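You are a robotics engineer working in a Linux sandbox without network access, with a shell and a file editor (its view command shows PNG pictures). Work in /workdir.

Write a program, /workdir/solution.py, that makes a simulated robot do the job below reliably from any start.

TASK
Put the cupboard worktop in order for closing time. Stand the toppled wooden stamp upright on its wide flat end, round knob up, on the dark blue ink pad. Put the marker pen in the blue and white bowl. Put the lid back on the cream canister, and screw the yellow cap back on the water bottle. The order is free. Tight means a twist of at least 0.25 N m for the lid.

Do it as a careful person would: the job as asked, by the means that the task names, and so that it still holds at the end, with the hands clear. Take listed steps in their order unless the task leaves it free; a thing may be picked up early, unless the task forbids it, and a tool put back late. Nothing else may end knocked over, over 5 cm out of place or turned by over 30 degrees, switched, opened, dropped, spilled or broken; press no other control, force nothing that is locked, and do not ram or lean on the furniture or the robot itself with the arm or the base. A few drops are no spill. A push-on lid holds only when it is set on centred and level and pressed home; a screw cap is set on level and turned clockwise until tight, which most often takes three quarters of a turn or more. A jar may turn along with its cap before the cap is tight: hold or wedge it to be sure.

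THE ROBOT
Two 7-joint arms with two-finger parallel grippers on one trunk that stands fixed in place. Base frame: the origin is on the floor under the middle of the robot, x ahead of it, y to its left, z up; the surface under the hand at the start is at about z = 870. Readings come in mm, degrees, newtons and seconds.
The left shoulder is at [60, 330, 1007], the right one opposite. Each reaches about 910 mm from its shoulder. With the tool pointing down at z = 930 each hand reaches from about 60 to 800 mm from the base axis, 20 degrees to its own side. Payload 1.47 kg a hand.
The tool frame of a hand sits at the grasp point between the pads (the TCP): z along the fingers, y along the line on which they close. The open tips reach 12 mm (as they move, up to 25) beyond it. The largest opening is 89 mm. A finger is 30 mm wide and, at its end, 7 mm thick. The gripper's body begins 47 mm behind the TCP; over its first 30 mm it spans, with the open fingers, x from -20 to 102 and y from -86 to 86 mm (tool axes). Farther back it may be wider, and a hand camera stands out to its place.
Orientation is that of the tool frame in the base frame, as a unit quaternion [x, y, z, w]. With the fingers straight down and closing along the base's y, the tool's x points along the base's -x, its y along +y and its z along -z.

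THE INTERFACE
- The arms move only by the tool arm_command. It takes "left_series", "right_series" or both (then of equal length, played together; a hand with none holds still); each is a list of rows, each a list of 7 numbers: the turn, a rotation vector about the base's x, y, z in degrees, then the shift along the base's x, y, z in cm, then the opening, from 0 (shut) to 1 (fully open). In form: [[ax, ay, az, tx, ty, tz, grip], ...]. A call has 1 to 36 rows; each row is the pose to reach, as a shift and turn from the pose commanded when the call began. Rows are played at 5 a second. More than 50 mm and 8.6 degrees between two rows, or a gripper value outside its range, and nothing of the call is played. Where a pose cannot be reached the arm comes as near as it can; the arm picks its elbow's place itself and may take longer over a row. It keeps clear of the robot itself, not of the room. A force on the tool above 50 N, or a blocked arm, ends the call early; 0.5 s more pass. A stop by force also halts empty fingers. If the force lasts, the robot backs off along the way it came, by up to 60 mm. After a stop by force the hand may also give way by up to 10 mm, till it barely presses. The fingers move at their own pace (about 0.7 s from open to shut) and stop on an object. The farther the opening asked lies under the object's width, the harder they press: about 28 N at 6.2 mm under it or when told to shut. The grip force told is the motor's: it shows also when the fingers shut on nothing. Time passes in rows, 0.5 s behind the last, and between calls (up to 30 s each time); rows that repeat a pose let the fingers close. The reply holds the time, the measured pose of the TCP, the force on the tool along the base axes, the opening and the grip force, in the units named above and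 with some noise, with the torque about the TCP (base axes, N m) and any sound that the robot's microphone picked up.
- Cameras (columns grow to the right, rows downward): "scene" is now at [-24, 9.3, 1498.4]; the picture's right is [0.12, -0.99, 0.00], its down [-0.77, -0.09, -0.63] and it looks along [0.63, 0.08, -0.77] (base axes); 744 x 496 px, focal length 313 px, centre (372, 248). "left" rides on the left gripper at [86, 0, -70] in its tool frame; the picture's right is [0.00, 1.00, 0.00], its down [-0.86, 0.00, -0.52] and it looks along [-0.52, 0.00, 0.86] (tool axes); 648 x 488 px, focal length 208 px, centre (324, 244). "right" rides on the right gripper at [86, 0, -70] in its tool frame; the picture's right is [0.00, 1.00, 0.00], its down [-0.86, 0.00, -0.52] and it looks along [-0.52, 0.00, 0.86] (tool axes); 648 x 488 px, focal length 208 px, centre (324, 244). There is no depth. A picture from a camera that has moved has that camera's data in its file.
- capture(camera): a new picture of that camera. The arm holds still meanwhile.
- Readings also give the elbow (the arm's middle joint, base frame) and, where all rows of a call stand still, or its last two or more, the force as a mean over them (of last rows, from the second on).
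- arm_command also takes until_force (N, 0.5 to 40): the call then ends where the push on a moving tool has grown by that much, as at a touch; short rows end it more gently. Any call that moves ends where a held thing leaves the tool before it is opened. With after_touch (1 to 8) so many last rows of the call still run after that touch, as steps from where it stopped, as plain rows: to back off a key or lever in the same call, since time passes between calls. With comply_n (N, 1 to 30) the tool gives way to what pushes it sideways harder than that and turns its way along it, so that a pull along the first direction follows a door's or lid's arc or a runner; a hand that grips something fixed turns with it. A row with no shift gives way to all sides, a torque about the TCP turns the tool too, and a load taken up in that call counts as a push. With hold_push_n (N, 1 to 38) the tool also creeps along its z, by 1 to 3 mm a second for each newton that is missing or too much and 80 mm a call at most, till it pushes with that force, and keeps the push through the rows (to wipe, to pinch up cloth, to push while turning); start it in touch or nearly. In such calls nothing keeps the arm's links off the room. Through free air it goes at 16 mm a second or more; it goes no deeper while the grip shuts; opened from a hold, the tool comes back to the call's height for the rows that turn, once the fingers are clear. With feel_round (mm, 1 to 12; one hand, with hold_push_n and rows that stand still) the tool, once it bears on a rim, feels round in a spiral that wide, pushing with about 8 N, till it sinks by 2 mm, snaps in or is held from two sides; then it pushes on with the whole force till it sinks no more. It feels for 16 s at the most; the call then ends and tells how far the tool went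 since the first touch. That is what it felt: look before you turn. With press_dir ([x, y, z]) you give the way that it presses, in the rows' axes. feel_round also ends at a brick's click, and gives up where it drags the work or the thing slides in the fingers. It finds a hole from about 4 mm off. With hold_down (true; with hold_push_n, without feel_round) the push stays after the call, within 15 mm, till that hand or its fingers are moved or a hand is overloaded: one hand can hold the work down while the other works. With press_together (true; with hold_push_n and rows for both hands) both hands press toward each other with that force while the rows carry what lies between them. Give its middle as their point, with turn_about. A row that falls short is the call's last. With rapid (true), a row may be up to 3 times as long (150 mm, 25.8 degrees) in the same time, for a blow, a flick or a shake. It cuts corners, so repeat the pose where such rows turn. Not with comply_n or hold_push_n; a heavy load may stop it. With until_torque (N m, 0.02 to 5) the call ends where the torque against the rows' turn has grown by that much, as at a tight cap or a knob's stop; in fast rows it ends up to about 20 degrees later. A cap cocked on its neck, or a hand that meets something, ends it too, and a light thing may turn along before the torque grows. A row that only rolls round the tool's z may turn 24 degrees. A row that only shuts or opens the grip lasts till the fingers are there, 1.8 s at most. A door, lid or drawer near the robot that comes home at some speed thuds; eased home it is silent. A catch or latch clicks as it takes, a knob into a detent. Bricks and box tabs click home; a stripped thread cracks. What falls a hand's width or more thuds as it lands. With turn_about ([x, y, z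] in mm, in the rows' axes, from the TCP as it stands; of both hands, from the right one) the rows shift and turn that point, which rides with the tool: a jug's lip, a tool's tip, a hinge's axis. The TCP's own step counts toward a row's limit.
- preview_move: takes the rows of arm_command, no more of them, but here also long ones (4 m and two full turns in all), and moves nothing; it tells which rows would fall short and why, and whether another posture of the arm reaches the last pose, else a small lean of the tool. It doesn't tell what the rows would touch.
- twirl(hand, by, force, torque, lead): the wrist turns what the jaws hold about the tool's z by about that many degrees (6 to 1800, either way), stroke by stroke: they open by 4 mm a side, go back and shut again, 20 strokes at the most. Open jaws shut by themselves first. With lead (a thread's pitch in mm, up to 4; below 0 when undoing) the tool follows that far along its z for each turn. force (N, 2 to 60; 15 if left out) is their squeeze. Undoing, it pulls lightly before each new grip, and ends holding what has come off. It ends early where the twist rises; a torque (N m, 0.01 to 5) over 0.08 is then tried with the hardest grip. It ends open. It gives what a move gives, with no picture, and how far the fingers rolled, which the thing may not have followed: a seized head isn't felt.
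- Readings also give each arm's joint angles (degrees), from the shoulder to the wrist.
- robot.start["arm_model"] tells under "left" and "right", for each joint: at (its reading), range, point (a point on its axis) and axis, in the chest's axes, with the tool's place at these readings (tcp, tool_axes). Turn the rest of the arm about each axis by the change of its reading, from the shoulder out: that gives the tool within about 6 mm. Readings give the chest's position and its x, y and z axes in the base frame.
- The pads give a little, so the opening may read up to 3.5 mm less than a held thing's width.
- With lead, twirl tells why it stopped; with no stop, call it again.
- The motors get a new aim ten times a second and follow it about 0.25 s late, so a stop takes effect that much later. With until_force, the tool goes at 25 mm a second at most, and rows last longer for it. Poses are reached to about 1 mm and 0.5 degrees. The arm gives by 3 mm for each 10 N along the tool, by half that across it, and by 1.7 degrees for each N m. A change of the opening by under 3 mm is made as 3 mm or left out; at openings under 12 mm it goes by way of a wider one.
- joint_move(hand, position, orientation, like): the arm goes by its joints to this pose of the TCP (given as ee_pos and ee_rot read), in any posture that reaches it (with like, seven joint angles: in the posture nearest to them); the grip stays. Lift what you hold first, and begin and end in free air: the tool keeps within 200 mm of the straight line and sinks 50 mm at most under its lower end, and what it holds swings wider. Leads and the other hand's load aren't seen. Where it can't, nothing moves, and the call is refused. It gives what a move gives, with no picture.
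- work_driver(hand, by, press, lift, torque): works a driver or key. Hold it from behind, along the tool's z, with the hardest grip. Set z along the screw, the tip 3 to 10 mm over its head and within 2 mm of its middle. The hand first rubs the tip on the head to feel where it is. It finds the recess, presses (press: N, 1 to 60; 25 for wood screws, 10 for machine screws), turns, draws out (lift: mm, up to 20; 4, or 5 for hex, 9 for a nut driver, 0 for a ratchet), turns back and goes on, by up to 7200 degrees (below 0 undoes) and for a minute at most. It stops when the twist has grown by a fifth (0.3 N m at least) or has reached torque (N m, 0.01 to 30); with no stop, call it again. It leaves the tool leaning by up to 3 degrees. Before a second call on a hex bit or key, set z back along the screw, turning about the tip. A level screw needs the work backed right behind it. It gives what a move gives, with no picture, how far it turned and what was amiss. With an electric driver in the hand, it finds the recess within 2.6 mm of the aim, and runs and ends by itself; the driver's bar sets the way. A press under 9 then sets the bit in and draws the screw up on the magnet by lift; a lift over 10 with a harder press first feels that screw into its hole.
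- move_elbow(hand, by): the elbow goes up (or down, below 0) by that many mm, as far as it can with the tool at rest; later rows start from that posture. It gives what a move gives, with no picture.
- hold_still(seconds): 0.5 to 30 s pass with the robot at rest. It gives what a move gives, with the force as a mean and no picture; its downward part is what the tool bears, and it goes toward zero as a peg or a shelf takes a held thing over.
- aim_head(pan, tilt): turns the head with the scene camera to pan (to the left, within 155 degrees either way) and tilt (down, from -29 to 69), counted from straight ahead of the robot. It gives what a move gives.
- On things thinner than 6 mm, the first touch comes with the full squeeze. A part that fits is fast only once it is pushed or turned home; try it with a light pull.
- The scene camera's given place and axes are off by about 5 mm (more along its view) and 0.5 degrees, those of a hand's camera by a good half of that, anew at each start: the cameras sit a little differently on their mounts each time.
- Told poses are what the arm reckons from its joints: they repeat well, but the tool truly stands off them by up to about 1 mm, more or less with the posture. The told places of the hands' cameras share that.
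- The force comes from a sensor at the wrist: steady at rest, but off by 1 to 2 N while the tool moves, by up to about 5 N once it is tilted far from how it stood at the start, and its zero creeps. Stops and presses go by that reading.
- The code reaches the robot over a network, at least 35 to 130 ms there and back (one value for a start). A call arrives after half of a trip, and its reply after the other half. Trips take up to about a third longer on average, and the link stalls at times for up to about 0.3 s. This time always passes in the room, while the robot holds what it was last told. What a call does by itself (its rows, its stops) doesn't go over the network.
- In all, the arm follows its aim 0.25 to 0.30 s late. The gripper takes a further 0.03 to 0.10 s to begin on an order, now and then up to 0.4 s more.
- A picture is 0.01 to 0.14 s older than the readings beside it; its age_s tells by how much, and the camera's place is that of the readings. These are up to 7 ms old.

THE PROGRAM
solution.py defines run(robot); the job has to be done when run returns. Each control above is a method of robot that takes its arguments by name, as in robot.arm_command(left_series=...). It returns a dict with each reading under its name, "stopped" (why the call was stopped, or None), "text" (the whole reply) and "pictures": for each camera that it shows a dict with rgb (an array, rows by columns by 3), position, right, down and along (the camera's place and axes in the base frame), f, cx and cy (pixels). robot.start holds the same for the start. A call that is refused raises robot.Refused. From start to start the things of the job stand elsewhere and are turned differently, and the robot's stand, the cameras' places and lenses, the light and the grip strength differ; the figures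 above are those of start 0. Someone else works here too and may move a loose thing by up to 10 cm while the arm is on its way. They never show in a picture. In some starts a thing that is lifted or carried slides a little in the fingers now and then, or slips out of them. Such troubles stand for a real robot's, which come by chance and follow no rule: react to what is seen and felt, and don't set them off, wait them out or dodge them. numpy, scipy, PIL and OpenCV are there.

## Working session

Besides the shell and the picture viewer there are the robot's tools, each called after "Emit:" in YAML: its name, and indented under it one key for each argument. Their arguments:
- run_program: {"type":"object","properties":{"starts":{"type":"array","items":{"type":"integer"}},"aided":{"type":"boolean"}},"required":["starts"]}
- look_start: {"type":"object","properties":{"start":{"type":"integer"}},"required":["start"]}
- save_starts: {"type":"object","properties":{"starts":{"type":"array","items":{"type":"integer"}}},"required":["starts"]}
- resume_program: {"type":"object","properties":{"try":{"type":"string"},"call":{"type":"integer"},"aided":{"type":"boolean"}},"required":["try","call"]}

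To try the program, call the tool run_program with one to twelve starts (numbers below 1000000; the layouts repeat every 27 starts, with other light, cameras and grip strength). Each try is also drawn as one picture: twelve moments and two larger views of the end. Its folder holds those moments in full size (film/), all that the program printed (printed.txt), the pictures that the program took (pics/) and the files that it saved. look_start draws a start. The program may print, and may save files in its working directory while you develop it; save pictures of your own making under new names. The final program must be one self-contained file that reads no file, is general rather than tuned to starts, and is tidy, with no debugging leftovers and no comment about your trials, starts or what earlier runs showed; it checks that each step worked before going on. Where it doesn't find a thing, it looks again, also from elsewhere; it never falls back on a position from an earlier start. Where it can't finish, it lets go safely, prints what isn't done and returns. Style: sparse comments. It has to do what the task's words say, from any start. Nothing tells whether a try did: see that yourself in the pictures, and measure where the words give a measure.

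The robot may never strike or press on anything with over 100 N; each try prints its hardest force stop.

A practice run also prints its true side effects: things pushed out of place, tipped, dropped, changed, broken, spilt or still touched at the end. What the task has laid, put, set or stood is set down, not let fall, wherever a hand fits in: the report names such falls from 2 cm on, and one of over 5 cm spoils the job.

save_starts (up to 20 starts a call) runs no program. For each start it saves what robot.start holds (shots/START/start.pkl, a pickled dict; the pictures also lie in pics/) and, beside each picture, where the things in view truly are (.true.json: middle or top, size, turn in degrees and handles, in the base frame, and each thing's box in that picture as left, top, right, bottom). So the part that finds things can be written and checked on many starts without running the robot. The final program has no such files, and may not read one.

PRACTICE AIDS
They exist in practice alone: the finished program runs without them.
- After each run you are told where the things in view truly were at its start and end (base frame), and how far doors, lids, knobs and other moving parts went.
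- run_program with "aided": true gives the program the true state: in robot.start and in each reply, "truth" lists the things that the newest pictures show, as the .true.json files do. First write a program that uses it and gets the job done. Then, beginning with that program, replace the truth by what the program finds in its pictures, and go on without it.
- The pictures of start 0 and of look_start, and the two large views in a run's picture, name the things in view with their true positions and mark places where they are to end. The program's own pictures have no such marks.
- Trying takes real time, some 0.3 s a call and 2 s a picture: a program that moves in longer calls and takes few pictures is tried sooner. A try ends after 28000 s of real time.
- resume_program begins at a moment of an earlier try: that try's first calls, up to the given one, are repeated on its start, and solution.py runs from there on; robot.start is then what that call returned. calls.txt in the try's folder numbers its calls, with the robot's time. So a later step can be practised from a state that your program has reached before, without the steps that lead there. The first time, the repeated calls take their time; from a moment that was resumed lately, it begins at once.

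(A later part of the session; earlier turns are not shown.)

```bash
cd /workdir && cat src/50_worker.py
```

```text
# ---------------------------------------------------------------- moving and looking

WORKTOP = (190, 880, -520, 460)
SPHERE = np.vstack([lathe([(0.7, -0.7), (1, 0), (0.7, 0.7)], 8), EZ, -EZ])
FINDING_ORDER = ("canister", "bowl", "lid", "pad", "roll", "spray", "cap", "bottle", "stamp", "pen")


def around(p, reach):
    return p[0] - reach, p[0] + reach, p[1] - reach, p[1] + reach


def differs(name, a, b, by):
    points = np.vstack([cue.points for cue in KINDS[name].cues if cue.sign > 0])
    if KINDS[name].symmetry != 360:
        points = points[:1] * 0
    return np.linalg.norm(a(points) - b(points), axis=1).max() > by


class Worker:
    """The robot, and what it knows of the worktop."""

    def __init__(self, robot):
        self.robot, self.state = robot, dict(robot.start)
        chest = Pose(np.array(self.state["chest position"]), np.array(self.state["chest axes"]).T)
        self.arms = {hand: Arm(self.state["arm_model"][hand], chest) for hand in HANDS}
        self.mounts = {camera: np.zeros(6) for camera in ("scene", *HANDS)}
        self.seats = {hand: self.tool(hand).inverse()(self.state["pictures"][hand]["position"]) for hand in HANDS}
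        self.aims = {hand: self.tool(hand) for hand in HANDS}
        self.grips = dict.fromkeys(HANDS, SPAN)
        self.at, self.loads, self.spots = {}, {}, None
        self.placed, self.parked, self.sightings = set(), set(), dict.fromkeys(HANDS, 0.25)
        self.wall, self.sounds, self.bottle_lift, self.cap_upturned, self.setbacks = np.inf, "", 0.0, False, 0

    def call(self, control, **arguments):
        try:
            reply = getattr(self.robot, control)(**arguments)
        except self.robot.Refused as refusal:
            raise Trouble(f"{control} was refused: {refusal}")
        self.state.update(reply)
        self.sounds += reply.get("heard", "") + " "
        return reply

    def tool(self, hand):
        return Pose(np.array(self.state[hand + "_ee_pos"], float),
                    Rotation.from_quat(self.state[hand + "_ee_rot"]).as_matrix())

    def joints(self, hand):
        return np.array(self.state[hand + "_joint angles"], float)

    def opening(self, hand):
        return self.state[hand + "_opening"]

    def held(self, hand):
        return self.tool(hand) @ self.loads[hand].grasp

    def play(self, hand, steps, **guards):
        grip = float(np.clip(self.grips[hand] / SPAN, 0, 1))
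        rows = [[*map(float, turn), *map(float, shift / 10), grip] for turn, shift in steps]
        reply = self.call("arm_command", **{hand + "_series": rows}, **guards)
        aim = Pose(self.aims[hand].p + steps[-1][1], spin(steps[-1][0]) @ self.aims[hand].R)
        short = any("out of reach" in key for key in reply) or not aim.near(self.tool(hand), 8, 3)
        lost = short or reply["stopped"] or "hold_push_n" in guards
        self.aims[hand] = self.tool(hand) if lost else aim
        self.check_load(hand)
        return reply

    def stand(self, hand, rows, **guards):
        return self.play(hand, [(0 * EZ, 0 * EZ)] * rows, **guards)

    def move(self, hand, goal, pace=40.0, feel=None):
        """Moves the tool straight to a pose, `pace` mm a row; with `feel` (N), tells whether a touch ended it."""
        self.parked.discard(hand)
        for _ in range(3):
            shift, turn = goal.p - self.aims[hand].p, turn_between(self.aims[hand].R, goal.R)
            size = max(np.linalg.norm(shift) / pace, np.linalg.norm(turn) / min(8, pace / 2))
            if size < 0.01:
                return False
            count = int(size) + 1
            steps = [(turn * t, shift * t) for t in np.minimum(np.arange(1, count + 2) / count, 1)[:36]]
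            stopped = self.play(hand, steps, **({"until_force": feel} if feel else {}))["stopped"]
            if stopped and not feel:
                raise Trouble(f"the {hand} hand was stopped: {stopped}")
            if stopped or (count <= 36 and goal.near(self.tool(hand), 8, 3)):
                return bool(stopped)
        raise Trouble(f"the {hand} hand fell short of its goal")

    def settle(self, hand, goal):
        for _ in range(3):
            if goal.near(self.tool(hand), 0.8, 0.6):
                break
            self.aims[hand] = self.tool(hand)
            self.move(hand, goal, 15)

    def spread(self, hand, opening):
        self.grips[hand] = opening
        self.stand(hand, 2)

    def check_load(self, hand):
        load = self.loads.get(hand)
        if load and self.opening(hand) < load.width / 2:
            del self.loads[hand]
            raise Trouble(f"the {load.name} slipped out of the fingers")

    def room(self, hand, skip=(), other=None):
        other = self.joints(OTHER[hand]) if other is None else other
        things = {name: pose for name, pose in self.at.items() if name not in skip}
        if "stamp" in things:
            things["foot"] = things["stamp"]
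        balls = self.arms[OTHER[hand]].balls(other, SPAN)
        balls[:4, 3] += 50  # The controller keeps this far from the other upper arm.
        return Room(things, self.wall, balls)

    def plan(self, hand, task):
        # After setbacks the choice is varied, as the same way might fail in the same way.
        whims = np.random.default_rng(self.setbacks).uniform(0, 10 * min(self.setbacks, 3), len(task.options))
        task = task._replace(options=[(cost + whim, key) for (cost, key), whim in zip(task.options, whims)])
        return plan(hand, self.arms[hand], self.room(hand), task, self.joints(hand), self.opening(hand))

    def set_out(self, way, opening):
        """Follows a plan up to the pose over its route; False if the controller knows no such way."""
        hand, (out, raised, entry, _) = way.hand, way.lead
        pace = 28 if hand in self.loads else 42
        for pose in (out, raised):
            if np.linalg.norm(pose.p - self.tool(hand).p) > 8:
                self.move(hand, pose, pace)
        if hand not in self.loads:
            self.grips[hand] = opening
        if way.posture is None:
            self.move(hand, entry, pace)
            return True
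        try:
            stopped = self.call("joint_move", hand=hand, position=entry.p.tolist(), like=way.posture.tolist(),
                                orientation=Rotation.from_matrix(entry.R).as_quat().tolist())["stopped"]
        except Trouble:
            return False
        self.parked.discard(hand)
        self.aims[hand] = self.tool(hand) if stopped else entry
        self.stand(hand, 1)
        if stopped:
            raise Trouble(f"the {hand} arm was stopped: {stopped}")
        return True

    def go(self, hand, task):
        """Goes to the start of one of the task's routes and returns that route, or None if there is no way."""
        for _ in range(3):
            way = self.plan(hand, task)
            if way is None:
                break
            if self.set_out(way, task.opening):
                self.move(hand, way.lead[-1], 28)
                return task.route(way.key)
            task = without(task, way.key)
        return None

    def lift(self, hand, by):
        tool = self.aims[hand] = self.tool(hand)
        self.move(hand, aloft(self.arms[hand], tool, min(tool.p[2] + by, HIGH + 60)), 8, feel=12)

    def park(self, hand):
        for _ in range(6):
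            load = self.loads.get(hand)
            if hand in self.parked or (not load and self.go(hand, parking(hand))):
                break
            if self.go(hand, drawing_back(hand, self.tool(hand).R, load)):
                if not load:
                    self.go(hand, parking(hand))
                break
            self.lift(hand, 50)
        else:
            raise Trouble(f"the {hand} arm has no free way back")
        self.parked.add(hand)

    def view(self, camera, picture, target=None):
        """A picture without what the arms cover; given a target, without what they cover of that thing."""
        if camera in HANDS:
            picture = {**picture, "position": self.tool(camera)(self.seats[camera])}
        view, parts, depth = View(camera, picture, self.mounts[camera]), [], np.inf
        if target:
            depth = np.linalg.norm(self.at[target](KINDS[target].outlines[0].points.mean(0)) - view.told.p)
        for hand in HANDS:
            if hand == camera:
                parts += [self.tool(hand)(part) for part in gripper_parts(self.opening(hand))]
            else:
                balls = self.arms[hand].balls(self.joints(hand), self.opening(hand))
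                parts += [b[:3] + b[3] * SPHERE for b in balls if np.linalg.norm(b[:3] - view.told.p) < depth]
        if camera in HANDS and self.sightings[camera] < 0.5 and self.opening(camera) > SPAN - 0.6:
            self.calibrate(camera, view)
        return view.hiding(parts)

    def calibrate(self, hand, view):
        """Finds how a hand's camera sits on its mount from the clearest sight of the open fingers so far."""
        before = view.mount.copy()
        quality = fit({"fingers": self.tool(hand)}, [view], [0] * 6, None, [hand], (12, 6, 3, 1.5))[1]["fingers"]
        if quality > self.sightings[hand]:
            self.sightings[hand] = quality
        else:
            view.mount[:] = before

    def look(self, camera, target=None):
        return self.view(camera, self.call("capture", camera=camera)["pictures"][camera], target)

    def past_loads(self, view):
        return view.hiding([self.held(hand)(np.vstack([o.points for o in KINDS[load.name].outlines]))
                            for hand, load in self.loads.items() if load.name != "bottle"])

    def fitted(self, name, pose, views):
        """A thing's pose as fitted to the pictures, and the share of its outline that bears it out."""
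        poses, quality = fit({name: pose}, views)
        if name == "stamp" and abs(pose.R[2, 1]) > 0.85 and "pad" in self.at:
            for _ in range(2):
                rest = propped(poses[name], self.at["pad"])
                if not rest.near(poses[name], 1, 1):
                    poses, quality = fit({name: rest}, views, (30, 30, 0.5, 5, 5, 30), STANDING.shifted(rest(KNOB)))
        return poses[name], quality[name]

    def find(self, name, views, area=WORKTOP, least=0.5):
        others = Room({n: pose for n, pose in self.at.items() if n != name and not self.together(n, name)})
        poses = search(name, views, area, TOP, others)
        if name in ("stamp", "cap", "pen") and "pad" in self.at:
            parts = [EZ * 15, KINDS[name].cues[0].points.mean(0)]
            poses += [pose for pose in search(name, views, around(self.at["pad"].p, 80), TOP + PAD_H, others)
                      if over_pad(pose(parts), self.at["pad"]).any()]
        if name == "lid" and name in self.placed:
            poses += search(name, views, area, TOP + LID_SEAT, others)
        # The cloth's corners and the print on labels are yellow too, but lack the cap's outline.
        best, most = None, 0.52 if name == "cap" else 0.0
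        for pose in poses:
            pose, quality = self.fitted(name, pose, views)
            value = score(name, pose, views)[0]
            if value > least and value * (0.5 + quality) > most:
                best, most = pose, value * (0.5 + quality)
        return best

    def together(self, a, b):
        return any({a, b} == {name, HOMES[name]} for name in self.placed - {"stamp"})

    def loose(self):
        """The things that can be looked for; of two that are put together, one leads."""
        led = {"cap": "cap", "lid": "canister", "pen": "pen"}
        skip = [led.get(name) for name in self.placed] + [load.name for load in self.loads.values()]
        return [name for name in FINDING_ORDER if name not in skip]

    def note(self, name, pose):
        for other in self.at:
            if self.together(name, other):
                self.at[other] = self.at[other].shifted((pose.p - self.at[name].p) * [1, 1, 0])
        self.at[name] = pose

    def survey(self, views, names=None):
        """Finds things anew, and returns those that these views do not show."""
        missing = []
        for name in names or self.loose():
            pose = self.find(name, views)
            if pose:
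                self.note(name, pose)
            else:
                missing.append(name)
        backs = {"bowl": BOWL_R, "spray": 40, "lid": LID_R, "bottle": BOTTLE_R, "canister": CANISTER_R}
        self.wall = max([self.at[n].p[0] + size for n, size in backs.items() if n in self.at] + [740])
        return missing

    def refresh(self, views):
        """Follows up things that have left their places, and tells whether there were any."""
        changed = False
        for name in [name for name in self.loose() if name in self.at]:
            pose = self.at[name]
            value, seen = score(name, pose, views)
            if seen and value < 0.6 and fit({name: pose}, views, (2, 2, 0, 0, 0, 2), reaches=(3,))[1][name] < 0.5:
                found = self.find(name, views, around(pose.p, 140), max(0.55, value + 0.22))
                if found and differs(name, pose, found, 12):
                    self.note(name, found)
                    changed = True
        return changed

    def locate(self, name, views, least=0.3):
        """Measures where a thing is from close by."""
        def rated(guess):
            pose, quality = self.fitted(name, guess, views)
            value, seen = score(name, pose, views)
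            return quality * (0.6 + (value if seen else 0.25)), pose
        best = rated(self.at[name])
        elsewhere = best[0] < least + 0.1 and self.find(name, views, around(self.at[name].p, 140), 0.4)
        if elsewhere:
            best = max(best, rated(elsewhere), key=lambda item: item[0])
        if best[0] < least:
            raise Trouble(f"the {name} is not where it was")
        self.at[name] = best[1]

    def measure_load(self, hand, view):
        """Measures how the held thing sits between the pads: as it was taken, or else after sliding there."""
        load, tool = self.loads[hand], self.tool(hand)
        pads = backed(tool, 10 - tip_depth(load.width))
        turn = {"cap": 0.0, "lid": 1.0}.get(load.name, 0.5)
        for give, least in ((1, 0.4), (4, 0.25)):
            slack = (give, 1, 0.7 * give, 2 * turn, 3 * turn * give, 2 * turn)
            poses, quality = fit({load.name: tool @ load.grasp}, [view], slack, pads, reaches=(3 * give, 4, 3, 1.5))
            if quality[load.name] > least:
                self.loads[hand] = load._replace(grasp=tool.inverse() @ poses[load.name])
                return
        raise Trouble(f"the {load.name} does not sit in the fingers as it should")

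    def look_down(self, spots):
        """Pictures from over each spot and over its mirror image."""
        views = []
        for hand in HANDS:
            for x, y in spots:
                if self.go(hand, looking_down((x, y * SIDE[hand]))):
                    views.append(self.look(hand))
            self.park(hand)
        return views

    def overview(self):
        for hand in HANDS:
            self.park(hand)
        return [self.look(camera) for camera in self.mounts]

    def take_stock(self, first=False):
        """Looks over the whole worktop, and again from other places while something is missing."""
        views = self.overview()
        if first:
            self.survey(views)
        views += self.look_down([(450, 150)])
        if first:
            self.survey(views)
            marks = {n: self.at[n] for n in ("canister", "lid", "pad", "cap", "bottle") if n in self.at}
            fit(marks, views, cameras=["scene"], reaches=(14, 8, 4, 3))
        missing = self.survey(views)
        for spots in ([(545, 170), (330, 110)], [(545, 360), (340, 330)]):
            if set(missing) - {"roll"}:
                views = self.look_down(spots)
                missing = self.survey(views, missing) if views else missing
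        if self.spots is None and self.at:
            # The worktop's edges are not known, but what lies between two things on it is on it too.
            pairs = combinations_with_replacement([at_height(pose.p, TOP) for pose in self.at.values()], 2)
            self.spots = np.mean(list(pairs), 1)

    def get_ready(self):
        self.survey([self.view(*item) for item in self.robot.start["pictures"].items()])
        self.call("aim_head", pan=0, tilt=48)
        self.take_stock(first=True)
```

```bash
cd /workdir && cat src/60_jobs.py
```

```text
# ---------------------------------------------------------------- the jobs

class Tidier(Worker):
    def arrive(self, way, opening):
        """Follows a plan to its end; False if it has to be made anew, as when a look on the way shows a change."""
        if not self.set_out(way, opening):
            self.park(way.hand)
            return False
        if self.refresh([self.past_loads(self.look(camera)) for camera in (way.hand, "scene")]):
            return False
        self.move(way.hand, way.lead[-1], 24)
        return True

    def approach(self, hand, name, make_task, choose=None):
        """Goes to the start of a route aimed at a thing, watching for changes; returns the route as seen from there."""
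        for _ in range(5):
            task = make_task()
            way = choose() if choose else self.plan(hand, task)
            if way is None:
                raise Trouble(f"no free way to the {name}")
            if not self.arrive(way, task.opening):
                continue
            planned, view = self.at[name], self.look(hand, name)
            if hand in self.loads:
                self.measure_load(hand, view)
            if any(load.name == name for load in self.loads.values()):
                pose, quality = self.fitted(name, planned, [self.past_loads(view)])
                trust = 0.0 if quality < 0.2 else 0.4 if apart(pose.p, planned.p) < 4 else 1.0
                self.at[name] = planned.shifted(trust * (pose.p - planned.p))
            else:
                self.locate(name, [self.past_loads(view)])
            task = make_task()
            route = task.route(way.key)
            gap, reach = extremes(self.arms[hand], self.room(hand), task, [route])
            if gap[0] > 0 and reach[0] < 647 and not differs(name, planned, self.at[name], 12):
                return route
        raise Trouble(f"the hand could not be set over the {name}")

    def confirm(self, hand, name, tolerance):
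        """Makes sure that a thing has not moved while the hand came down to it."""
        expected = self.at[name]
        self.locate(name, [self.past_loads(self.look(hand, name))], 0.24)
        if apart(expected.p, self.at[name].p) > tolerance:
            raise Trouble(f"the {name} has moved")

    def close_on(self, hand, name, route, width):
        (before, grasp), opening = route[:2], self.grips[hand]
        self.move(hand, before, 15)
        blocked = self.move(hand, grasp, 4, feel=4) and np.linalg.norm(self.tool(hand).p - grasp.p) > 4
        if not blocked:
            self.settle(hand, grasp)
            self.spread(hand, 0)
        if blocked or abs(self.opening(hand) - width) > max(4, width / 8):
            self.spread(hand, opening)
            self.move(hand, before, 10)
            raise Trouble(f"the fingers did not get round the {name}")
        self.loads[hand] = Load(name, self.tool(hand).inverse() @ self.at[name], self.opening(hand), self.at[name])

    def let_go(self, hand, slack):
        self.at[self.loads[hand].name] = self.held(hand)
        self.spread(hand, min(self.loads.pop(hand).width + slack, SPAN))

    def best_pick(self, hand, name, grasping, placing):
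        """A plan to take a thing in such a way that it can then be put in its place."""
        task, best = grasping(self.at), None
        for _ in range(8):
            pick = self.plan(hand, task)
            if pick is None or (best and pick.cost > best.cost - 20):
                break
            load = Load(name, task.route(pick.key)[-1].inverse() @ self.at[name], task.width, self.at[name])
            place = plan(hand, self.arms[hand], self.room(hand, [name]), placing(self.at, load), pick.final, load.width)
            if place:
                best = cheapest([best, pick._replace(cost=pick.cost + place.cost)])
            task = without(task, pick.key)
        return best

    def take(self, name, graspings, placing, hands=HANDS):
        picks = [(self.best_pick(hand, name, grasping, placing), grasping) for hand in hands for grasping in graspings]
        pick, grasping = min(picks, key=lambda item: item[0].cost if item[0] else np.inf)
        if pick is None:
            raise NoWay(f"neither hand can bring the {name} to its place")
        hand, ready = pick.hand, [pick]
        route = self.approach(hand, name, lambda: grasping(self.at),
                              lambda: ready.pop() if ready else self.best_pick(hand, name, grasping, placing))
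        self.close_on(hand, name, route, grasping(self.at).width)
        del self.at[name]
        self.move(hand, self.tool(hand).shifted(EZ * 35), 10)
        self.measure_load(hand, self.look(hand))
        return hand

    def bring(self, hand, placing, target):
        return self.approach(hand, target, lambda: placing(self.at, self.loads[hand]))

    def bottle_shifts(self, hand):
        """Shifts that leave room to turn the cap with this hand, the least first."""
        bottle, room = self.at["bottle"], Room(self.at)
        turns = np.array([pointing_down(yaw) for yaw in ROUND])
        for draw, swerve in [(0, 0), *product((35, 70, 110, 160, 210, 260, 310), (0, -15, 15, -35, 35, -70, 70))]:
            shift = draw * heading(bearing(self.arms[hand].points[0] - bottle.p) + swerve)
            path = np.linspace(bottle.p, bottle.p + shift, 12)
            lifts = [lift for lift in (4, 22, 66) if room.gap(path + EZ * (lift + 40), 43, ["bottle"]).min() > 0
                     and room.gap(path[:, None] + lathe([(BOTTLE_R, lift)], 12), 2, ["bottle"]).min() > 0]
            landing = room.gap(path[-1] + lathe([(BOTTLE_R, 5), (0, 5)], 12), 8, ["bottle"]).min()
            sweep = hand_gap(room, Task([], None, 46, 46, ("bottle",)), np.tile(path[-1] + EZ * 230, (24, 1)), turns)
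            if sweep.min() > 0 and not draw:
                yield shift
            elif sweep.min() > 0 and lifts and landing > 0 and WORKTOP[0] + 70 < path[-1, 0] and abs(path[-1, 1]) < 330:
                yield shift + EZ * lifts[0]

    def choose_capping(self):
        """Which hand caps, from where the other holds the bottle, how it shifts it, and whether it goes first."""
        options, cap = [], Load("cap", Pose(EZ * CAP_GRASP, DOWN), 2 * CAP_R)
        trials = [(np.linalg.norm(s[:2]) / 3 + s[2] / 2 + 20 * s.any(), hand, s)
                  for hand in HANDS for s in self.bottle_shifts(hand)]
        for effort, hand, shift in sorted(trials, key=lambda trial: trial[0]):
            if options and min(option[0] for option in options) < 60 + effort:
                break
            for way in np.arange(0, 141, 20) * SIDE[hand]:
                hold = self.plan(OTHER[hand], holding_bottle(self.at, way, shift))
                if hold is None:
                    continue
                arm, room = self.arms[hand], self.room(hand, other=hold.final)
                room.things["bottle"] = self.at["bottle"].shifted(shift * [1, 1, 0])
                top = plan(hand, arm, room, capping(room.things, cap))
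                first = top and plan(hand, arm, room, taking_cap(self.at), self.joints(hand))
                pick = first or (top and self.plan(hand, taking_cap(self.at)))
                if pick:
                    cost = hold.cost + top.cost + pick.cost + effort + (0 if first else 45)
                    options.append((cost, hand, way, shift, bool(first)))
        if not options:
            raise NoWay("the hands cannot get at the cap and the bottle together")
        return min(options, key=lambda option: option[0])[1:]

    def shift_bottle(self, hand, shift):
        if np.linalg.norm(shift[:2]) > 5:
            start = self.tool(hand)
            up, across, down = (start.shifted(step) for step in hop(shift))
            self.move(hand, up, 6)
            self.move(hand, across, 8)
            self.move(hand, down.shifted(-EZ * 3), 3, feel=3)
            self.note("bottle", self.at["bottle"].shifted(shift * [1, 1, 0]))

    def hold_bottle(self, hand, way, shift):
        route = self.approach(hand, "bottle", lambda: holding_bottle(self.at, way, shift))
        self.move(hand, route[0], 15)
        if self.move(hand, route[1], 5, feel=4):
            raise Trouble("the fingers met something over the bottle")
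        self.confirm(hand, "bottle", 6)
        self.close_on(hand, "bottle", route[1:], BOTTLE_WAIST)
        self.bottle_lift = shift[2]
        self.shift_bottle(hand, shift)

    def release_bottle(self, hand):
        self.shift_bottle(hand, at_height(self.loads[hand].source.p - self.held(hand).p, self.bottle_lift))
        self.let_go(hand, SPAN)
        self.at["bottle"] = self.at["bottle"].upright(TOP)
        self.move(hand, backed(self.tool(hand), 10).shifted(EZ * 130), 12)

    def lower(self, hand, over):
        """Lowers the load by way of a pose till it touches, and returns the height of its foot over the worktop."""
        if not self.move(hand, over, 5, feel=5):
            self.settle(hand, over)
            if not self.move(hand, over.shifted(-EZ * 40), 2, feel=4):
                raise Trouble(f"nothing was felt under the {self.loads[hand].name}")
        return self.height(hand)

    def height(self, hand):
        return self.held(hand).p[2] - TOP

    def twirl(self, hand, **arguments):
        reply = self.call("twirl", hand=hand, **arguments)
        self.aims[hand] = self.tool(hand)
        return reply["stopped"] or "", reply.get("fingers rolled", 0.0)

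    def cap_is_over_neck(self, hand):
        """Tells by the cap's height as seen, since a push may slide it up between the pads."""
        poses, quality = fit({"cap": self.held(hand)}, [self.look(hand)], (0.5, 0.5, 6, 0, 0, 0), reaches=(8, 4, 3, 2))
        if quality["cap"] > 0.3:
            self.loads[hand] = self.loads[hand]._replace(grasp=self.tool(hand).inverse() @ poses["cap"])
        return CAP_SEAT - 3 < self.height(hand) < BOTTLE_H - 4

    def set_cap_on(self, hand):
        self.lower(hand, self.bring(hand, capping, "bottle")[1])
        for width in (4, 6):
            if self.cap_is_over_neck(hand):
                return
            self.stand(hand, 10, hold_push_n=8, feel_round=width)
            self.stand(hand, 5, hold_push_n=2)
        if not self.cap_is_over_neck(hand):
            raise Trouble("the cap does not go over the neck")

    def screw_cap(self, hand):
        load = self.loads.pop(hand)
        if load.grasp.p[2] < CAP_GRASP - 2:
            # Pads that reach below the cap would clamp the neck's ring.
            self.spread(hand, 44)
            self.move(hand, self.tool(hand).shifted(EZ * (CAP_GRASP - load.grasp.p[2])), 4)
            load = load._replace(grasp=Pose(at_height(load.grasp.p, CAP_GRASP), load.grasp.R))
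        stopped, rolled = self.twirl(hand, by=900, force=15, torque=0.35, lead=3)
        # A cap that is cocked on the thread jams long before it is down.
        if "torque asked for" in stopped and rolled > 150:
            self.at["cap"] = self.at["bottle"].shifted(EZ * CAP_SEAT)
            self.placed.add("cap")
        else:
            self.twirl(hand, by=-900, force=25, lead=-3)
            self.spread(hand, 0)
            if self.opening(hand) > load.width - 4:
                self.loads[hand] = load
        if hand not in self.loads:
            self.spread(hand, 46)
            self.lift(hand, 35)
        if "cap" not in self.placed:
            raise Trouble("the cap did not screw down tight")

    def cap_is_hollow(self, hand):
        """Whether the held cap shows a dark inside within its rim."""
        view, top = self.look(hand), self.held(hand)(EZ * CAP_H)
        beyond = np.array([heading(bearing(top - view.told.p) + angle) for angle in range(-60, 61, 15)])
        inside, rim = (2 - sample(view.layers["black"], view.pixels(top + r * beyond)).mean() for r in (7.5, 13))
        return inside < 0.5 * rim

    def turn_cap_over(self):
        """Tips the cap onto its edge, and from there on to its open side."""
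        way = cheapest(self.plan(hand, tipping_cap(self.at)) for hand in HANDS)
        if way is None:
            raise NoWay("there is no room to turn the cap over")
        _, lying, raised, halfway, tipped = self.approach(way.hand, "cap", lambda: tipping_cap(self.at))
        place, self.cap_upturned = self.at["cap"], False
        for grasp in (lying, lying.shifted(EZ * (CAP_R - CAP_H / 2))):
            self.close_on(way.hand, "cap", [raised, grasp], 2 * CAP_R)
            for pose in (raised, halfway, tipped):
                self.move(way.hand, pose, 10)
            self.let_go(way.hand, 12)
            self.at["cap"] = place
            self.move(way.hand, halfway, 16)
        self.take_stock()

    def cap_bottle(self):
        if self.cap_upturned:
            self.turn_cap_over()
        hand, way, shift, hold_first = self.choose_capping()
        holder = OTHER[hand]
        if hold_first:
            self.hold_bottle(holder, way, shift)
        self.take("cap", [taking_cap], capping, [hand])
        self.cap_upturned = self.setbacks > 0 and self.cap_is_hollow(hand)
        if self.cap_upturned:
            raise Trouble("the cap is upside down")
        if not hold_first:
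            self.park(hand)
            self.hold_bottle(holder, way, shift)
        self.set_cap_on(hand)
        self.screw_cap(hand)
        self.park(hand)
        self.release_bottle(holder)

    def press_lid(self, hand):
        """Presses on the knob with shut fingers, and returns the lid's height under the push."""
        reach = LID_H + tip_depth(0)
        touch = Pose(self.at["lid"].p + EZ * reach, pointing_down(bearing(-self.tool(hand).R[:, 0])))
        self.spread(hand, 0)
        self.move(hand, touch.shifted(EZ * 14), 10)
        if not self.move(hand, touch.shifted(-EZ * 8), 2, feel=4):
            raise Trouble("the lid's knob was not felt")
        self.stand(hand, 12, hold_push_n=22)
        height = self.tool(hand).p[2] - reach - TOP
        self.move(hand, touch.shifted(EZ * 40), 8)
        return height

    def lid_canister(self):
        hand = self.take("lid", [taking_lid], lidding)
        self.sounds = ""
        if self.lower(hand, self.bring(hand, lidding, "canister")[1]) > LID_SEAT + 8:
            self.stand(hand, 10, hold_push_n=10, feel_round=6)
            self.stand(hand, 5, hold_push_n=2)
        if self.height(hand) > LID_SEAT + 8:
            raise Trouble("the lid does not go over the rim")
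        self.let_go(hand, 20)
        self.at["lid"] = self.at["lid"].upright(TOP + LID_SEAT)
        self.move(hand, self.tool(hand).shifted(EZ * 55), 12)
        self.locate("lid", [self.look(hand, "lid")])
        if apart(self.at["lid"].p, self.at["canister"].p) > 8:
            raise Trouble("the lid is not on the canister")
        height = self.press_lid(hand)
        if self.sounds.rfind("snap") <= self.sounds.rfind("pop") and height > LID_SEAT + 1.5:
            raise Trouble("the lid did not snap home")
        self.placed.add("lid")

    def pen_shows(self, hand):
        """Whether the pen's black ends show in the bowl."""
        view = self.look(hand)
        hollow = lattice(np.arange(-64, 65, 2), np.arange(-64, 65, 2), [BOWL_H - 8])
        hollow = view.pixels(self.at["bowl"](hollow[np.hypot(*hollow.T[:2]) < 64]))
        return np.sum(sample(view.layers["dark"] * view.free, hollow) > 0.8) > 20

    def put_pen_away(self):
        hand = self.take("pen", [taking_pen], dropping_off_pen)
        over, release, away = self.bring(hand, dropping_off_pen, "bowl")
        self.move(hand, over, 15)
        if self.move(hand, release, 3, feel=3) and self.tool(hand).p[2] > release.p[2] + 12:
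            raise Trouble("the pen met something over the bowl")
        self.confirm(hand, "bowl", 14)
        self.let_go(hand, 17)
        self.move(hand, away, 10)
        if not self.pen_shows(hand):
            self.lift(hand, 80)
            self.spread(hand, SPAN)
            if not self.pen_shows(hand):
                del self.at["pen"]
                raise Trouble("the pen is not in the bowl")
        self.placed.add("pen")

    def stamp_stands(self):
        foot = "stamp" in self.at and self.at["pad"].inverse() @ self.at["stamp"]
        return foot and foot.lean < 12 and np.hypot(*foot.p[:2]) < 18

    def stand_stamp(self):
        if not self.stamp_stands():
            hand = self.take("stamp", [taking_knob, taking_foot], standing_stamp)
            over, release, _ = self.bring(hand, standing_stamp, "pad")
            self.move(hand, over, 15)
            if self.lower(hand, release.shifted(EZ * 10)) > PAD_H + 14:
                raise Trouble("the stamp met something over the pad")
            self.let_go(hand, 17)
            self.move(hand, backed(self.tool(hand), 60), 8)
            self.park(hand)
            del self.at["stamp"]
            self.take_stock()
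            if not self.stamp_stands():
                raise Trouble("the stamp does not stand on the pad")
        self.placed.add("stamp")

    def put_down(self, hand):
        for _ in range(4):
            task = laying_out(self.at, self.loads[hand], self.spots)
            way = self.plan(hand, task)
            if way is None:
                self.park(hand)
            elif self.arrive(way, task.opening):
                break
        else:
            raise Trouble(f"there is no place to set the {self.loads[hand].name} down")
        self.lower(hand, task.route(way.key)[1])
        self.let_go(hand, 17)
        self.move(hand, backed(self.tool(hand), 60), 10)

    def finish(self, name):
        job = {"cap": self.cap_bottle, "lid": self.lid_canister, "pen": self.put_pen_away, "stamp": self.stand_stamp}
        try:
            job[name]()
        except NoWay:
            if self.loads:
                raise
            print(f"The {name} is laid out in a clear place first.")
            self.put_down(self.take(name, any_holds(name, self.at[name]), partial(laying_out, spots=self.spots)))
            self.take_stock()
            job[name]()
        self.refresh(self.overview())

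    def recover(self):
        """Frees both hands, sets down what is still held and takes stock anew."""
        for hand in sorted(HANDS, key=lambda h: abs(self.tool(h).R[2, 2]), reverse=True):
            if hand in self.loads and self.loads[hand].name == "bottle":
                self.release_bottle(hand)
            elif hand in self.loads and hand not in self.parked:
                self.lift(hand, 40)
            # A load stays low unless the other arm needs the room.
            if hand not in self.loads or OTHER[hand] not in self.parked:
                self.park(hand)
        for hand in list(self.loads):
            self.put_down(hand)
        self.take_stock()

    def give_up(self, hand):
        """Sets down whatever the hand holds on what is below it, and draws the hand back."""
        if hand in self.loads and self.move(hand, self.tool(hand).shifted(-EZ * (self.height(hand) + 20)), 5, feel=4):
            self.let_go(hand, 28)
            self.lift(hand, 130)
        self.park(hand)

    def attempt(self, step, *arguments):
        try:
            step(*arguments)
        except Trouble as trouble:
            print(f"Trouble: {trouble}.")
            self.setbacks += 1
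            return False
        return True

    def regroup(self):
        if not any(self.attempt(self.recover) for _ in range(3)):
            for hand in HANDS:
                self.attempt(self.give_up, hand)
            return self.attempt(self.recover)
        return True

    def tidy(self):
        if not (self.attempt(self.get_ready) or self.regroup()):
            return
        for name in [name for repeats in (2, 2, 1) for name in HOMES for _ in range(repeats)]:
            if name not in self.placed and name in self.at and HOMES[name] in self.at:
                if not (self.attempt(self.finish, name) or self.regroup()):
                    return
            if "stamp" in self.placed and not self.stamp_stands():
                self.placed.remove("stamp")


def run(robot):
    tidier = Tidier(robot)
    tidier.tidy()
    for name, wanted in WANTED.items():
        if name not in tidier.placed:
            print(f"Not done: the {name} is not {wanted}.")
```

```bash
cd /workdir && cat dev/tl.sh dev/lv.py dev/log.py dev/fake.py; ls runs/038_start88 runs/038_start88/pics | head -80
```

```text
#!/bin/bash
# compact timeline: tl.sh RUN [from to]
python3 /workdir/dev/lv.py runs/$1 t $2 $3 | grep -v "> park\|capture" | sed 's/stopped in row [0-9]* ([a-z]* hand): //; s/the force on the tool changed by as much as was asked.*; the[^{]*/TOUCH /; s/arm_com //; s/until_force/uf/; s/, / /g' | cut -c1-${W:-150}
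"""lv.py RUN [t|e|p idx...]  timeline / errors / pictures"""
from vt import *
def load(run):
    if not run.startswith('runs'): run=glob.glob(f'/workdir/runs/{int(run):03d}_*')[0]
    return pickle.load(open(run+'/log.pkl','rb'))
def P(x): return Pose(x[1],x[2])
def captures(L):
    out=[]; n=0
    for i,e in enumerate(L):
        if e['kind']=='call':
            n+=1
            if e['pics']:
                nxt=next((x for x in L[i+1:] if x['kind']=='call' and not x['pics']),None) or [x for x in L if 'at' in x][-1]
                out.append((n,e,nxt))
    return out
def worker(L):
    class Rb: start=L[0]['state']
    return Tidier(Rb)
def getview(L,e,mounts=None,w=None):
    w=w or worker(L); w.state.update(e['state']); cam,pic=next(iter(e['pics'].items())); pic={**pic,'rgb':cv2.imdecode(pic['rgb'],1)}
    if mounts is not None: w.mounts=mounts
    v=w.view(cam,pic); v.rgb=pic['rgb']; return v,w
def truth(tr):
    out={}
    for t in tr or []:
        n=t['name']
        if n=='lid': n='cap' if t['size'][0]<50 else 'lid'
        else: n={v:k for k,v in NM.items()}.get(n,n)
        out[n]=t
    return out
MID={'cap':6.6,'bottle':106.5,'canister':67.5,'lid':22,'pad':6.5,'bowl':34,'pen':0,'stamp':39,'spray':135,'roll':26}
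def timeline(L,lo=0,hi=9999):
    n=0; T={}; cpu=0
    for e in L:
        if e['kind']=='call':
            n+=1; r=e['reply']; a=e['args']; T.update(truth(r.get('truth'))); dc=e['cpu']-cpu; cpu=e['cpu']; s=e['state']
            if not lo<=n<=hi: continue
            h=a.get('hand') or ('left' if 'left_series' in a else 'right' if 'right_series' in a else None)
            o=f"{n:3d} t{r.get('time',0):6.1f} "+(f'[cpu {dc:.0f}] ' if dc>1.5 else '')+e['control'][:7]+' '+a.get('camera','')
            if h:
                s=e['state']; o+=f"{h[0]} {s[h+'_ee_pos']} F{s[h+'_force']} op{s[h+'_opening']} "+' '.join(f'{k}={v}' for k,v in a.items() if k in('until_force','hold_push_n','feel_round','until_torque','by'))
            extra={k:v for k,v in r.items() if k not in('truth','text','time','taken') and not k.startswith(('left','right','chest','head','stopped'))}
            print(o,(r.get('stopped') or '')[:90],extra or '')
        elif lo<=n<=hi:
            if e['kind']=='trouble': print('      TROUBLE',e['fn'],e['text'])
            elif e['kind']=='in' and e['fn'] not in('locate','measure_load','refresh','survey'): print('   >',e['fn'],*e['args'])
            elif e['kind']=='out':
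                def err(name,pose):
                    c=pose(EZ*MID[name]); return f"{name} {c}"+(f" err {c-np.array(T[name]['centre'])}" if name in T else '')
                if e['fn']=='locate' and e['args'][0] in e['at']: print('      located',err(e['args'][0],P(e['at'][e['args'][0]])))
                if e['fn']=='measure_load' and e['args'][0] in e['loads']:
                    h=e['args'][0]; l=e['loads'][h]; g=P(l[2]); tool=Pose(np.array(s[h+'_ee_pos']),Rotation.from_quat(s[h+'_ee_rot']).as_matrix())
                    print('      load',g.p,Rotation.from_matrix(g.R).as_rotvec(degrees=True),err(l[1],tool@g),'lean %.1f'%(tool@g).lean,T.get(l[1],{}).get('tilt',''))
                if e['fn']=='get_ready':
                    for k,v in e['at'].items(): print('      ',err(k,P(v)))
                    print('      ',{k:np.round(v,2).tolist() for k,v in e['mounts'].items()})
def pictures(L,ix,scale=0.7,cols=3,plain=False):
    ims=[];tags=[]
    for n,e,nxt in captures(L):
        if n in ix or not ix:
            v,w=getview(L,e,nxt['mounts']); poses={k:P(x) for k,x in nxt['at'].items()}
            for h,l in nxt['loads'].items():
                if l[1]!='bottle': poses[l[1]]=w.tool(h)@P(l[2])
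            ims.append(v.rgb if plain else overlay(v,poses)); tags.append(f'{n} {v.camera}')
    mont(ims,min(cols,len(ims)),'/tmp/m.png',scale,tags)
if __name__=='__main__':
    L=load(sys.argv[1]); mode=sys.argv[2]; ix=[int(a) for a in sys.argv[3:]]
    if mode=='t': timeline(L,*ix)
    else: pictures(L,ix,1.0 if 0<len(ix)<=4 else 0.7,2 if 0<len(ix)<=4 else 3,mode=='r')


# ---- development logging (not part of the final program)
import pickle as _pk, traceback as _tb, time as _tm
_real_run = run
_LOG = []
def _ev(kind, **kw): _LOG.append(dict(kind=kind, **kw))
def _plain(x):
    if isinstance(x, Pose): return ("pose", x.p.copy(), x.R.copy())
    if isinstance(x, Load): return ("load", x.name, _plain(x.grasp), x.width)
    if isinstance(x, dict): return {k: _plain(v) for k, v in x.items()}
    if isinstance(x, np.ndarray): return x.copy()
    return x
def _wrap(cls, name):
    inner = getattr(cls, name)
    def outer(self, *a, **k):
        _ev("in", fn=name, args=[x for x in a if isinstance(x, (str, int, float))])
        try:
            return inner(self, *a, **k)
        except Trouble as t:
            _ev("trouble", fn=name, text=str(t)); raise
        finally:
            _ev("out", fn=name, args=[x for x in a if isinstance(x, (str, int, float))], at=_plain(self.at), loads=_plain(self.loads), mounts=_plain(self.mounts))
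    setattr(cls, name, outer)
for _n in ("survey", "refresh", "locate", "measure_load", "get_ready", "close_on", "park", "approach", "take", "cap_bottle", "lid_canister", "put_pen_away", "stand_stamp", "recover", "choose_capping", "put_down", "take_stock", "screw_cap", "set_cap_on", "turn_cap_over", "cap_is_over_neck", "confirm"):
    if hasattr(Tidier, _n): _wrap(Tidier, _n)
_call = Worker.call
def _logged(self, control, **a):
    r = _call(self, control, **a)
    rec = {k: v for k, v in r.items() if k != "pictures"}
    pics = {c: {**p, "rgb": cv2.imencode(".png", p["rgb"])[1]} for c, p in (r.get("pictures") or {}).items()}
    _ev("call", control=control, args={k: (v[-1], len(v)) if k.endswith("series") else v for k, v in a.items()}, reply=rec, pics=pics,
        state={k: v for k, v in self.state.items() if k.startswith(("left", "right"))}, cpu=_tm.process_time(),
        at=_plain(self.at), loads=_plain(self.loads), mounts=_plain(self.mounts))
    return r
Worker.call = _logged
def run(robot):
    _ev("start", state={k: v for k, v in robot.start.items()})
    try:
        _real_run(robot)
    except Exception:
        print(_tb.format_exc()[-1500:])
    finally:
        _pk.dump(_LOG, open("log.pkl", "wb"))

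_bring = Tidier.bring
_seen = set()
def _fake(self, hand, placing, target):
    route = _bring(self, hand, placing, target)
    if target not in _seen:
        _seen.add(target)
        raise Trouble("FAKE over the " + target)
    return route
Tidier.bring = _fake
runs/038_start88:
calls.txt
film
film.png
log.pkl
pics
printed.txt
solution.py

runs/038_start88/pics:
000_left.json
000_left.png
000_right.json
000_right.png
000_scene.json
000_scene.png
008_scene.json
008_scene.png
009_left.json
009_left.png
010_right.json
010_right.png
014_left.json
014_left.png
020_right.json
020_right.png
026_left.json
026_left.png
027_scene.json
027_scene.png
029_left.json
029_left.png
035_left.json
035_left.png
041_right.json
041_right.png
042_scene.json
042_scene.png
044_right.json
044_right.png
048_right.json
048_right.png
053_left.json
053_left.png
054_scene.json
054_scene.png
056_left.json
056_left.png
068_left.json
068_left.png
069_scene.json
069_scene.png
079_scene.json
079_scene.png
080_left.json
080_left.png
081_right.json
081_right.png
084_left.json
084_left.png
090_right.json
090_right.png
097_left.json
097_left.png
100_left.json
100_left.png
106_right.json
106_right.png
109_right.json
109_right.png
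114_left.json
114_left.png
115_scene.json
115_scene.png
117_left.json
117_left.png
123_left.json
123_left.png
124_left.json
124_left.png
```

```bash
cd /workdir && dev/tl.sh 038_start88 30 150 | cut -c1-220
```

```text
 30 t  78.2 l [459.5 370.2 1239.8] F[-0.4 -0.3 0.1] op30.7   
   > approach right bottle
 31 t  82.8 r [597.8 109.8 1270.0] F[0.1 0.4 -0.1] op89.0   
 34 t  85.2 r [597.8 109.4 1108.0] F[0.2 0.2 0.1] op89.0   
      located bottle [609.3 110.  976.5] err [0.3 0.  0.5]
 36 t  86.3 r [598.8 110.2 1108.1] F[-0.1 0.0 0.1] op89.0   
 37 t  90.1 r [609.3 109.5 1037.2] F[0.1 0.3 0.0] op89.0 uf=4  
   > confirm right bottle 6
      located bottle [609.7 110.1 976.5] err [0.7 0.1 0.5]
   > close_on right bottle 60.0
 39 t  93.8 r [608.9 109.9 981.6] F[-0.1 0.2 0.2] op89.0 uf=4  
 40 t  95.7 r [608.9 110.0 982.7] F[0.0 -0.2 2.6] op60.5   
   > set_cap_on left
   > approach left bottle
 41 t  98.5 l [500.9 144.7 1240.1] F[-0.2 0.1 0.0] op30.7   
 44 t 100.8 l [583.8 110.4 1151.8] F[-0.4 0.0 -0.1] op30.7   
      load [-4.4  0.3 25.5] [155.9 -90.    0. ] cap [ 579.4  110.1 1132.9] err [-4.6 -0.9 -5.1] lean 0.0 0
      TROUBLE set_cap_on FAKE over the bottle
      TROUBLE cap_bottle FAKE over the bottle
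   > recover
 46 t 104.0 l [547.5 125.6 1192.6] F[-0.3 0.1 -0.1] op30.7 uf=12  
 47 t 105.7 l [492.2 148.9 1240.4] F[-0.2 -0.1 -0.1] op30.7   
 48 t 108.1 l [460.2 370.3 1240.7] F[-0.4 -0.3 -0.1] op30.7   
 49 t 109.3 r [609.0 110.1 981.7] F[0.0 0.5 0.1] op89.0   
 50 t 112.3 r [598.5 110.4 1112.3] F[0.2 0.2 -0.1] op89.0   
 51 t 114.0 r [598.3 111.2 1270.0] F[0.0 0.2 0.1] op89.0   
 52 t 118.0 r [419.3 -419.6 1270.0] F[0.2 0.0 -0.1] op89.0   
   > put_down left
 53 t 121.6 l [437.5 80.8 1240.8] F[-0.1 0.3 -0.1] op30.7   
 56 t 125.4 l [554.5 3.3 950.3] F[-0.1 0.2 -0.4] op30.7   
 57 t 128.2 l [554.3 4.1 905.5] F[-0.3 -0.1 0.2] op30.7 uf=5  
 58 t 130.6 l [554.9 3.7 895.1] F[0.0 -0.2 0.3] op30.7 uf=4 TOUCH 
 59 t 131.8 l [554.8 3.7 895.1] F[-0.4 -0.2 -0.1] op48.0   
 60 t 134.0 l [554.1 4.0 955.4] F[-0.2 0.2 -0.2] op48.0   
   > take_stock
 61 t 136.7 l [394.5 109.2 1270.5] F[-0.5 0.1 -0.5] op48.0   
 62 t 140.3 l [419.4 420.4 1270.2] F[-0.2 -0.2 0.0] op89.0   
 66 t 143.3 l [417.1 134.4 1270.1] F[-0.2 0.2 -0.2] op89.0   
 67 t 144.5 l [434.5 124.4 1224.3] F[0.1 0.0 0.0] op89.0   
 69 t 145.8 l [416.7 135.2 1269.7] F[-0.4 0.1 0.1] op89.0   
 70 t 148.1 l [419.8 420.8 1270.1] F[-0.4 -0.2 -0.1] op89.0   
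 71 t 152.5 r [434.4 -175.6 1269.0] F[0.1 0.2 0.5] op89.0   
 72 t 153.7 r [434.4 -176.4 1224.6] F[0.1 0.4 0.4] op89.0   
 74 t 155.1 r [433.9 -175.9 1269.6] F[0.2 0.2 0.3] op89.0   
 75 t 159.3 r [419.4 -419.5 1269.9] F[0.0 0.3 -0.1] op89.0   
 76 t 166.9 [cpu 6] l [473.3 166.4 1269.5] F[0.1 0.1 0.0] op89.0   
 77 t 168.3 l [529.1 144.8 1224.1] F[0.0 0.1 -0.5] op89.0   
 79 t 169.7 l [520.1 148.5 1225.1] F[-0.4 0.0 -0.2] op89.0   
 80 t 171.7 l [314.2 84.7 1224.6] F[-0.4 0.1 0.0] op89.0   
 82 t 173.0 l [313.8 84.9 1270.1] F[-0.3 0.0 0.0] op89.0   
 83 t 175.6 l [419.6 420.1 1269.9] F[-0.4 0.0 -0.2] op89.0   
 84 t 179.9 r [471.5 -212.1 1269.9] F[-0.2 0.2 0.1] op89.0   
 85 t 181.3 r [529.4 -195.1 1224.6] F[0.1 0.2 -0.1] op89.0   
 87 t 182.7 r [519.6 -197.7 1224.2] F[0.1 0.2 0.2] op89.0   
 88 t 184.7 r [314.2 -135.2 1224.2] F[0.0 0.2 0.3] op89.0   
 90 t 186.1 r [313.6 -134.6 1269.3] F[0.0 0.4 0.1] op89.0   
 91 t 190.3 r [419.7 -419.9 1269.7] F[-0.1 0.3 0.0] op89.0   
   > cap_bottle
   > choose_capping
   > take cap
   > approach left cap
 92 t 197.9 [cpu 5] l [396.6 107.1 1270.1] F[0.0 0.4 0.6] op54.1   
 95 t 202.2 l [555.1 2.5 961.5] F[-0.2 0.0 -0.1] op54.1   
      located cap [554.8   3.9 876.6] err [-0.2 -0.1  0.6]
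   > close_on left cap 31.2
 97 t 203.3 l [554.3 4.6 962.5] F[-0.3 0.0 -0.3] op54.1   
 98 t 207.5 l [554.2 4.3 897.3] F[-0.2 0.0 0.0] op54.1 uf=4  
 99 t 208.9 l [554.2 4.3 897.3] F[-0.2 -0.1 0.0] op31.4   
100 t 210.5 l [553.8 4.7 932.4] F[-0.3 0.1 -0.2] op31.4   
      load [-0.2  0.2 27.5] [-109.4 -142.8   -0.2] cap [554.1   4.6 911.5] err [ 0.1 -0.4 -0.5] lean 0.0 0
103 t 214.6 l [435.2 82.4 1239.6] F[0.0 -0.2 0.0] op31.4   
104 t 217.6 l [459.4 370.7 1239.8] F[-0.1 -0.1 -0.2] op31.4   
   > approach right bottle
105 t 221.8 r [598.1 111.4 1269.5] F[-0.1 0.3 0.3] op89.0   
108 t 224.2 r [597.3 111.5 1107.1] F[-0.2 0.6 0.2] op89.0   
      located bottle [609.3 110.  976.5] err [ 0.3 -0.   0.5]
110 t 225.3 r [598.3 110.5 1107.3] F[0.2 0.4 0.1] op89.0   
111 t 229.1 r [608.9 110.3 1042.5] F[-0.1 0.5 0.3] op89.0 uf=4  
   > confirm right bottle 6
      located bottle [609.5 110.4 976.5] err [0.5 0.4 0.5]
   > close_on right bottle 60.0
113 t 232.8 r [608.4 110.7 987.7] F[0.2 0.1 0.3] op89.0 uf=4  
114 t 233.8 r [609.6 109.4 987.8] F[-0.1 0.7 0.2] op89.0   
115 t 235.8 r [609.6 109.8 988.2] F[0.3 1.2 0.1] op60.5   
   > set_cap_on left
   > approach left bottle
116 t 240.2 l [501.1 145.6 1239.3] F[0.0 0.1 -0.3] op31.4   
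119 t 242.4 l [584.0 110.4 1152.0] F[0.0 -0.2 -0.2] op31.4   
      load [-5.7  0.2 25.6] [-109.4 -142.8   -0.2] cap [ 578.3  110.1 1133. ] err [-4.7 -0.9 -9. ] lean 0.1 1
121 t 245.1 l [615.2 110.9 1120.6] F[-0.4 -0.1 -0.1] op31.4 uf=5  
122 t 248.5 l [614.9 111.0 1100.4] F[-0.4 -0.3 0.1] op31.4 uf=4 TOUCH 
   > cap_is_over_neck left
   > screw_cap left
124 t 311.1 twirl l [610.1 110.7 1099.1] F[0.1 -0.2 0.1] op46.4 by=900  {'fingers rolled': 900.0 'strokes': 8}
125 t 321.5 twirl l [609.6 109.9 1106.8] F[0.1 -0.1 -0.2] op31.4 by=-900 it has come off its thread and is still held {'fingers rolled': -310.0 'strok
126 t 322.5 l [609.6 109.9 1106.9] F[-0.1 -0.2 -0.4] op31.4   
      TROUBLE screw_cap the cap did not screw down tight
      TROUBLE cap_bottle the cap did not screw down tight
   > recover
127 t 325.3 l [581.7 121.4 1147.0] F[-0.1 -0.1 0.0] op31.4 uf=12  
128 t 327.4 l [489.1 158.8 1240.3] F[0.2 -0.1 0.0] op31.4   
129 t 329.8 l [460.0 370.4 1240.2] F[0.0 -0.2 0.2] op31.4   
130 t 331.2 r [609.4 109.8 988.3] F[0.0 0.7 0.5] op89.0   
131 t 334.2 r [599.3 109.4 1118.5] F[-0.1 0.6 0.2] op89.0   
132 t 335.9 r [599.3 109.5 1270.5] F[0.1 0.4 0.5] op89.0   
133 t 340.1 r [419.9 -420.6 1270.2] F[0.1 0.5 0.4] op89.0   
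   > put_down left
134 t 343.8 l [431.2 86.1 1240.6] F[-0.1 -0.3 0.4] op0.0  the held thing left the tool; the commanded pose is now the {'heard': 'thud'}
      TROUBLE put_down the cap slipped out of the fingers
      TROUBLE recover the cap slipped out of the fingers
   > recover
135 t 345.1 l [396.8 108.5 1270.2] F[-0.2 -0.1 0.0] op0.0   {'heard': 'thud'}
136 t 347.4 l [419.6 420.7 1270.7] F[-0.2 -0.2 0.0] op89.0   
   > take_stock
140 t 350.2 l [420.0 146.6 1270.3] F[0.0 0.0 0.1] op89.0   
141 t 351.6 l [464.9 124.4 1224.3] F[0.0 -0.2 0.0] op89.0   
143 t 353.0 l [420.3 147.3 1270.5] F[-0.2 0.1 0.2] op89.0   
144 t 355.2 l [419.3 420.2 1270.6] F[-0.2 -0.5 -0.3] op89.0   
145 t 357.6 r [420.4 -147.0 1270.3] F[-0.2 0.3 0.5] op89.0   
146 t 359.0 r [465.1 -124.4 1224.5] F[-0.1 0.1 0.0] op89.0   
148 t 360.6 r [420.4 -147.3 1270.1] F[0.6 0.1 0.4] op89.0   
149 t 362.8 r [420.2 -420.3 1270.1] F[0.1 0.3 0.4] op89.0   
150 t 370.3 [cpu 5] l [473.9 166.2 1269.9] F[-0.4 -0.2 0.1] op89.0   
```

```bash
cd /workdir && python3 dev/lv.py runs/038_start88 p 28 45 102 120
```

```text
(no output)
```

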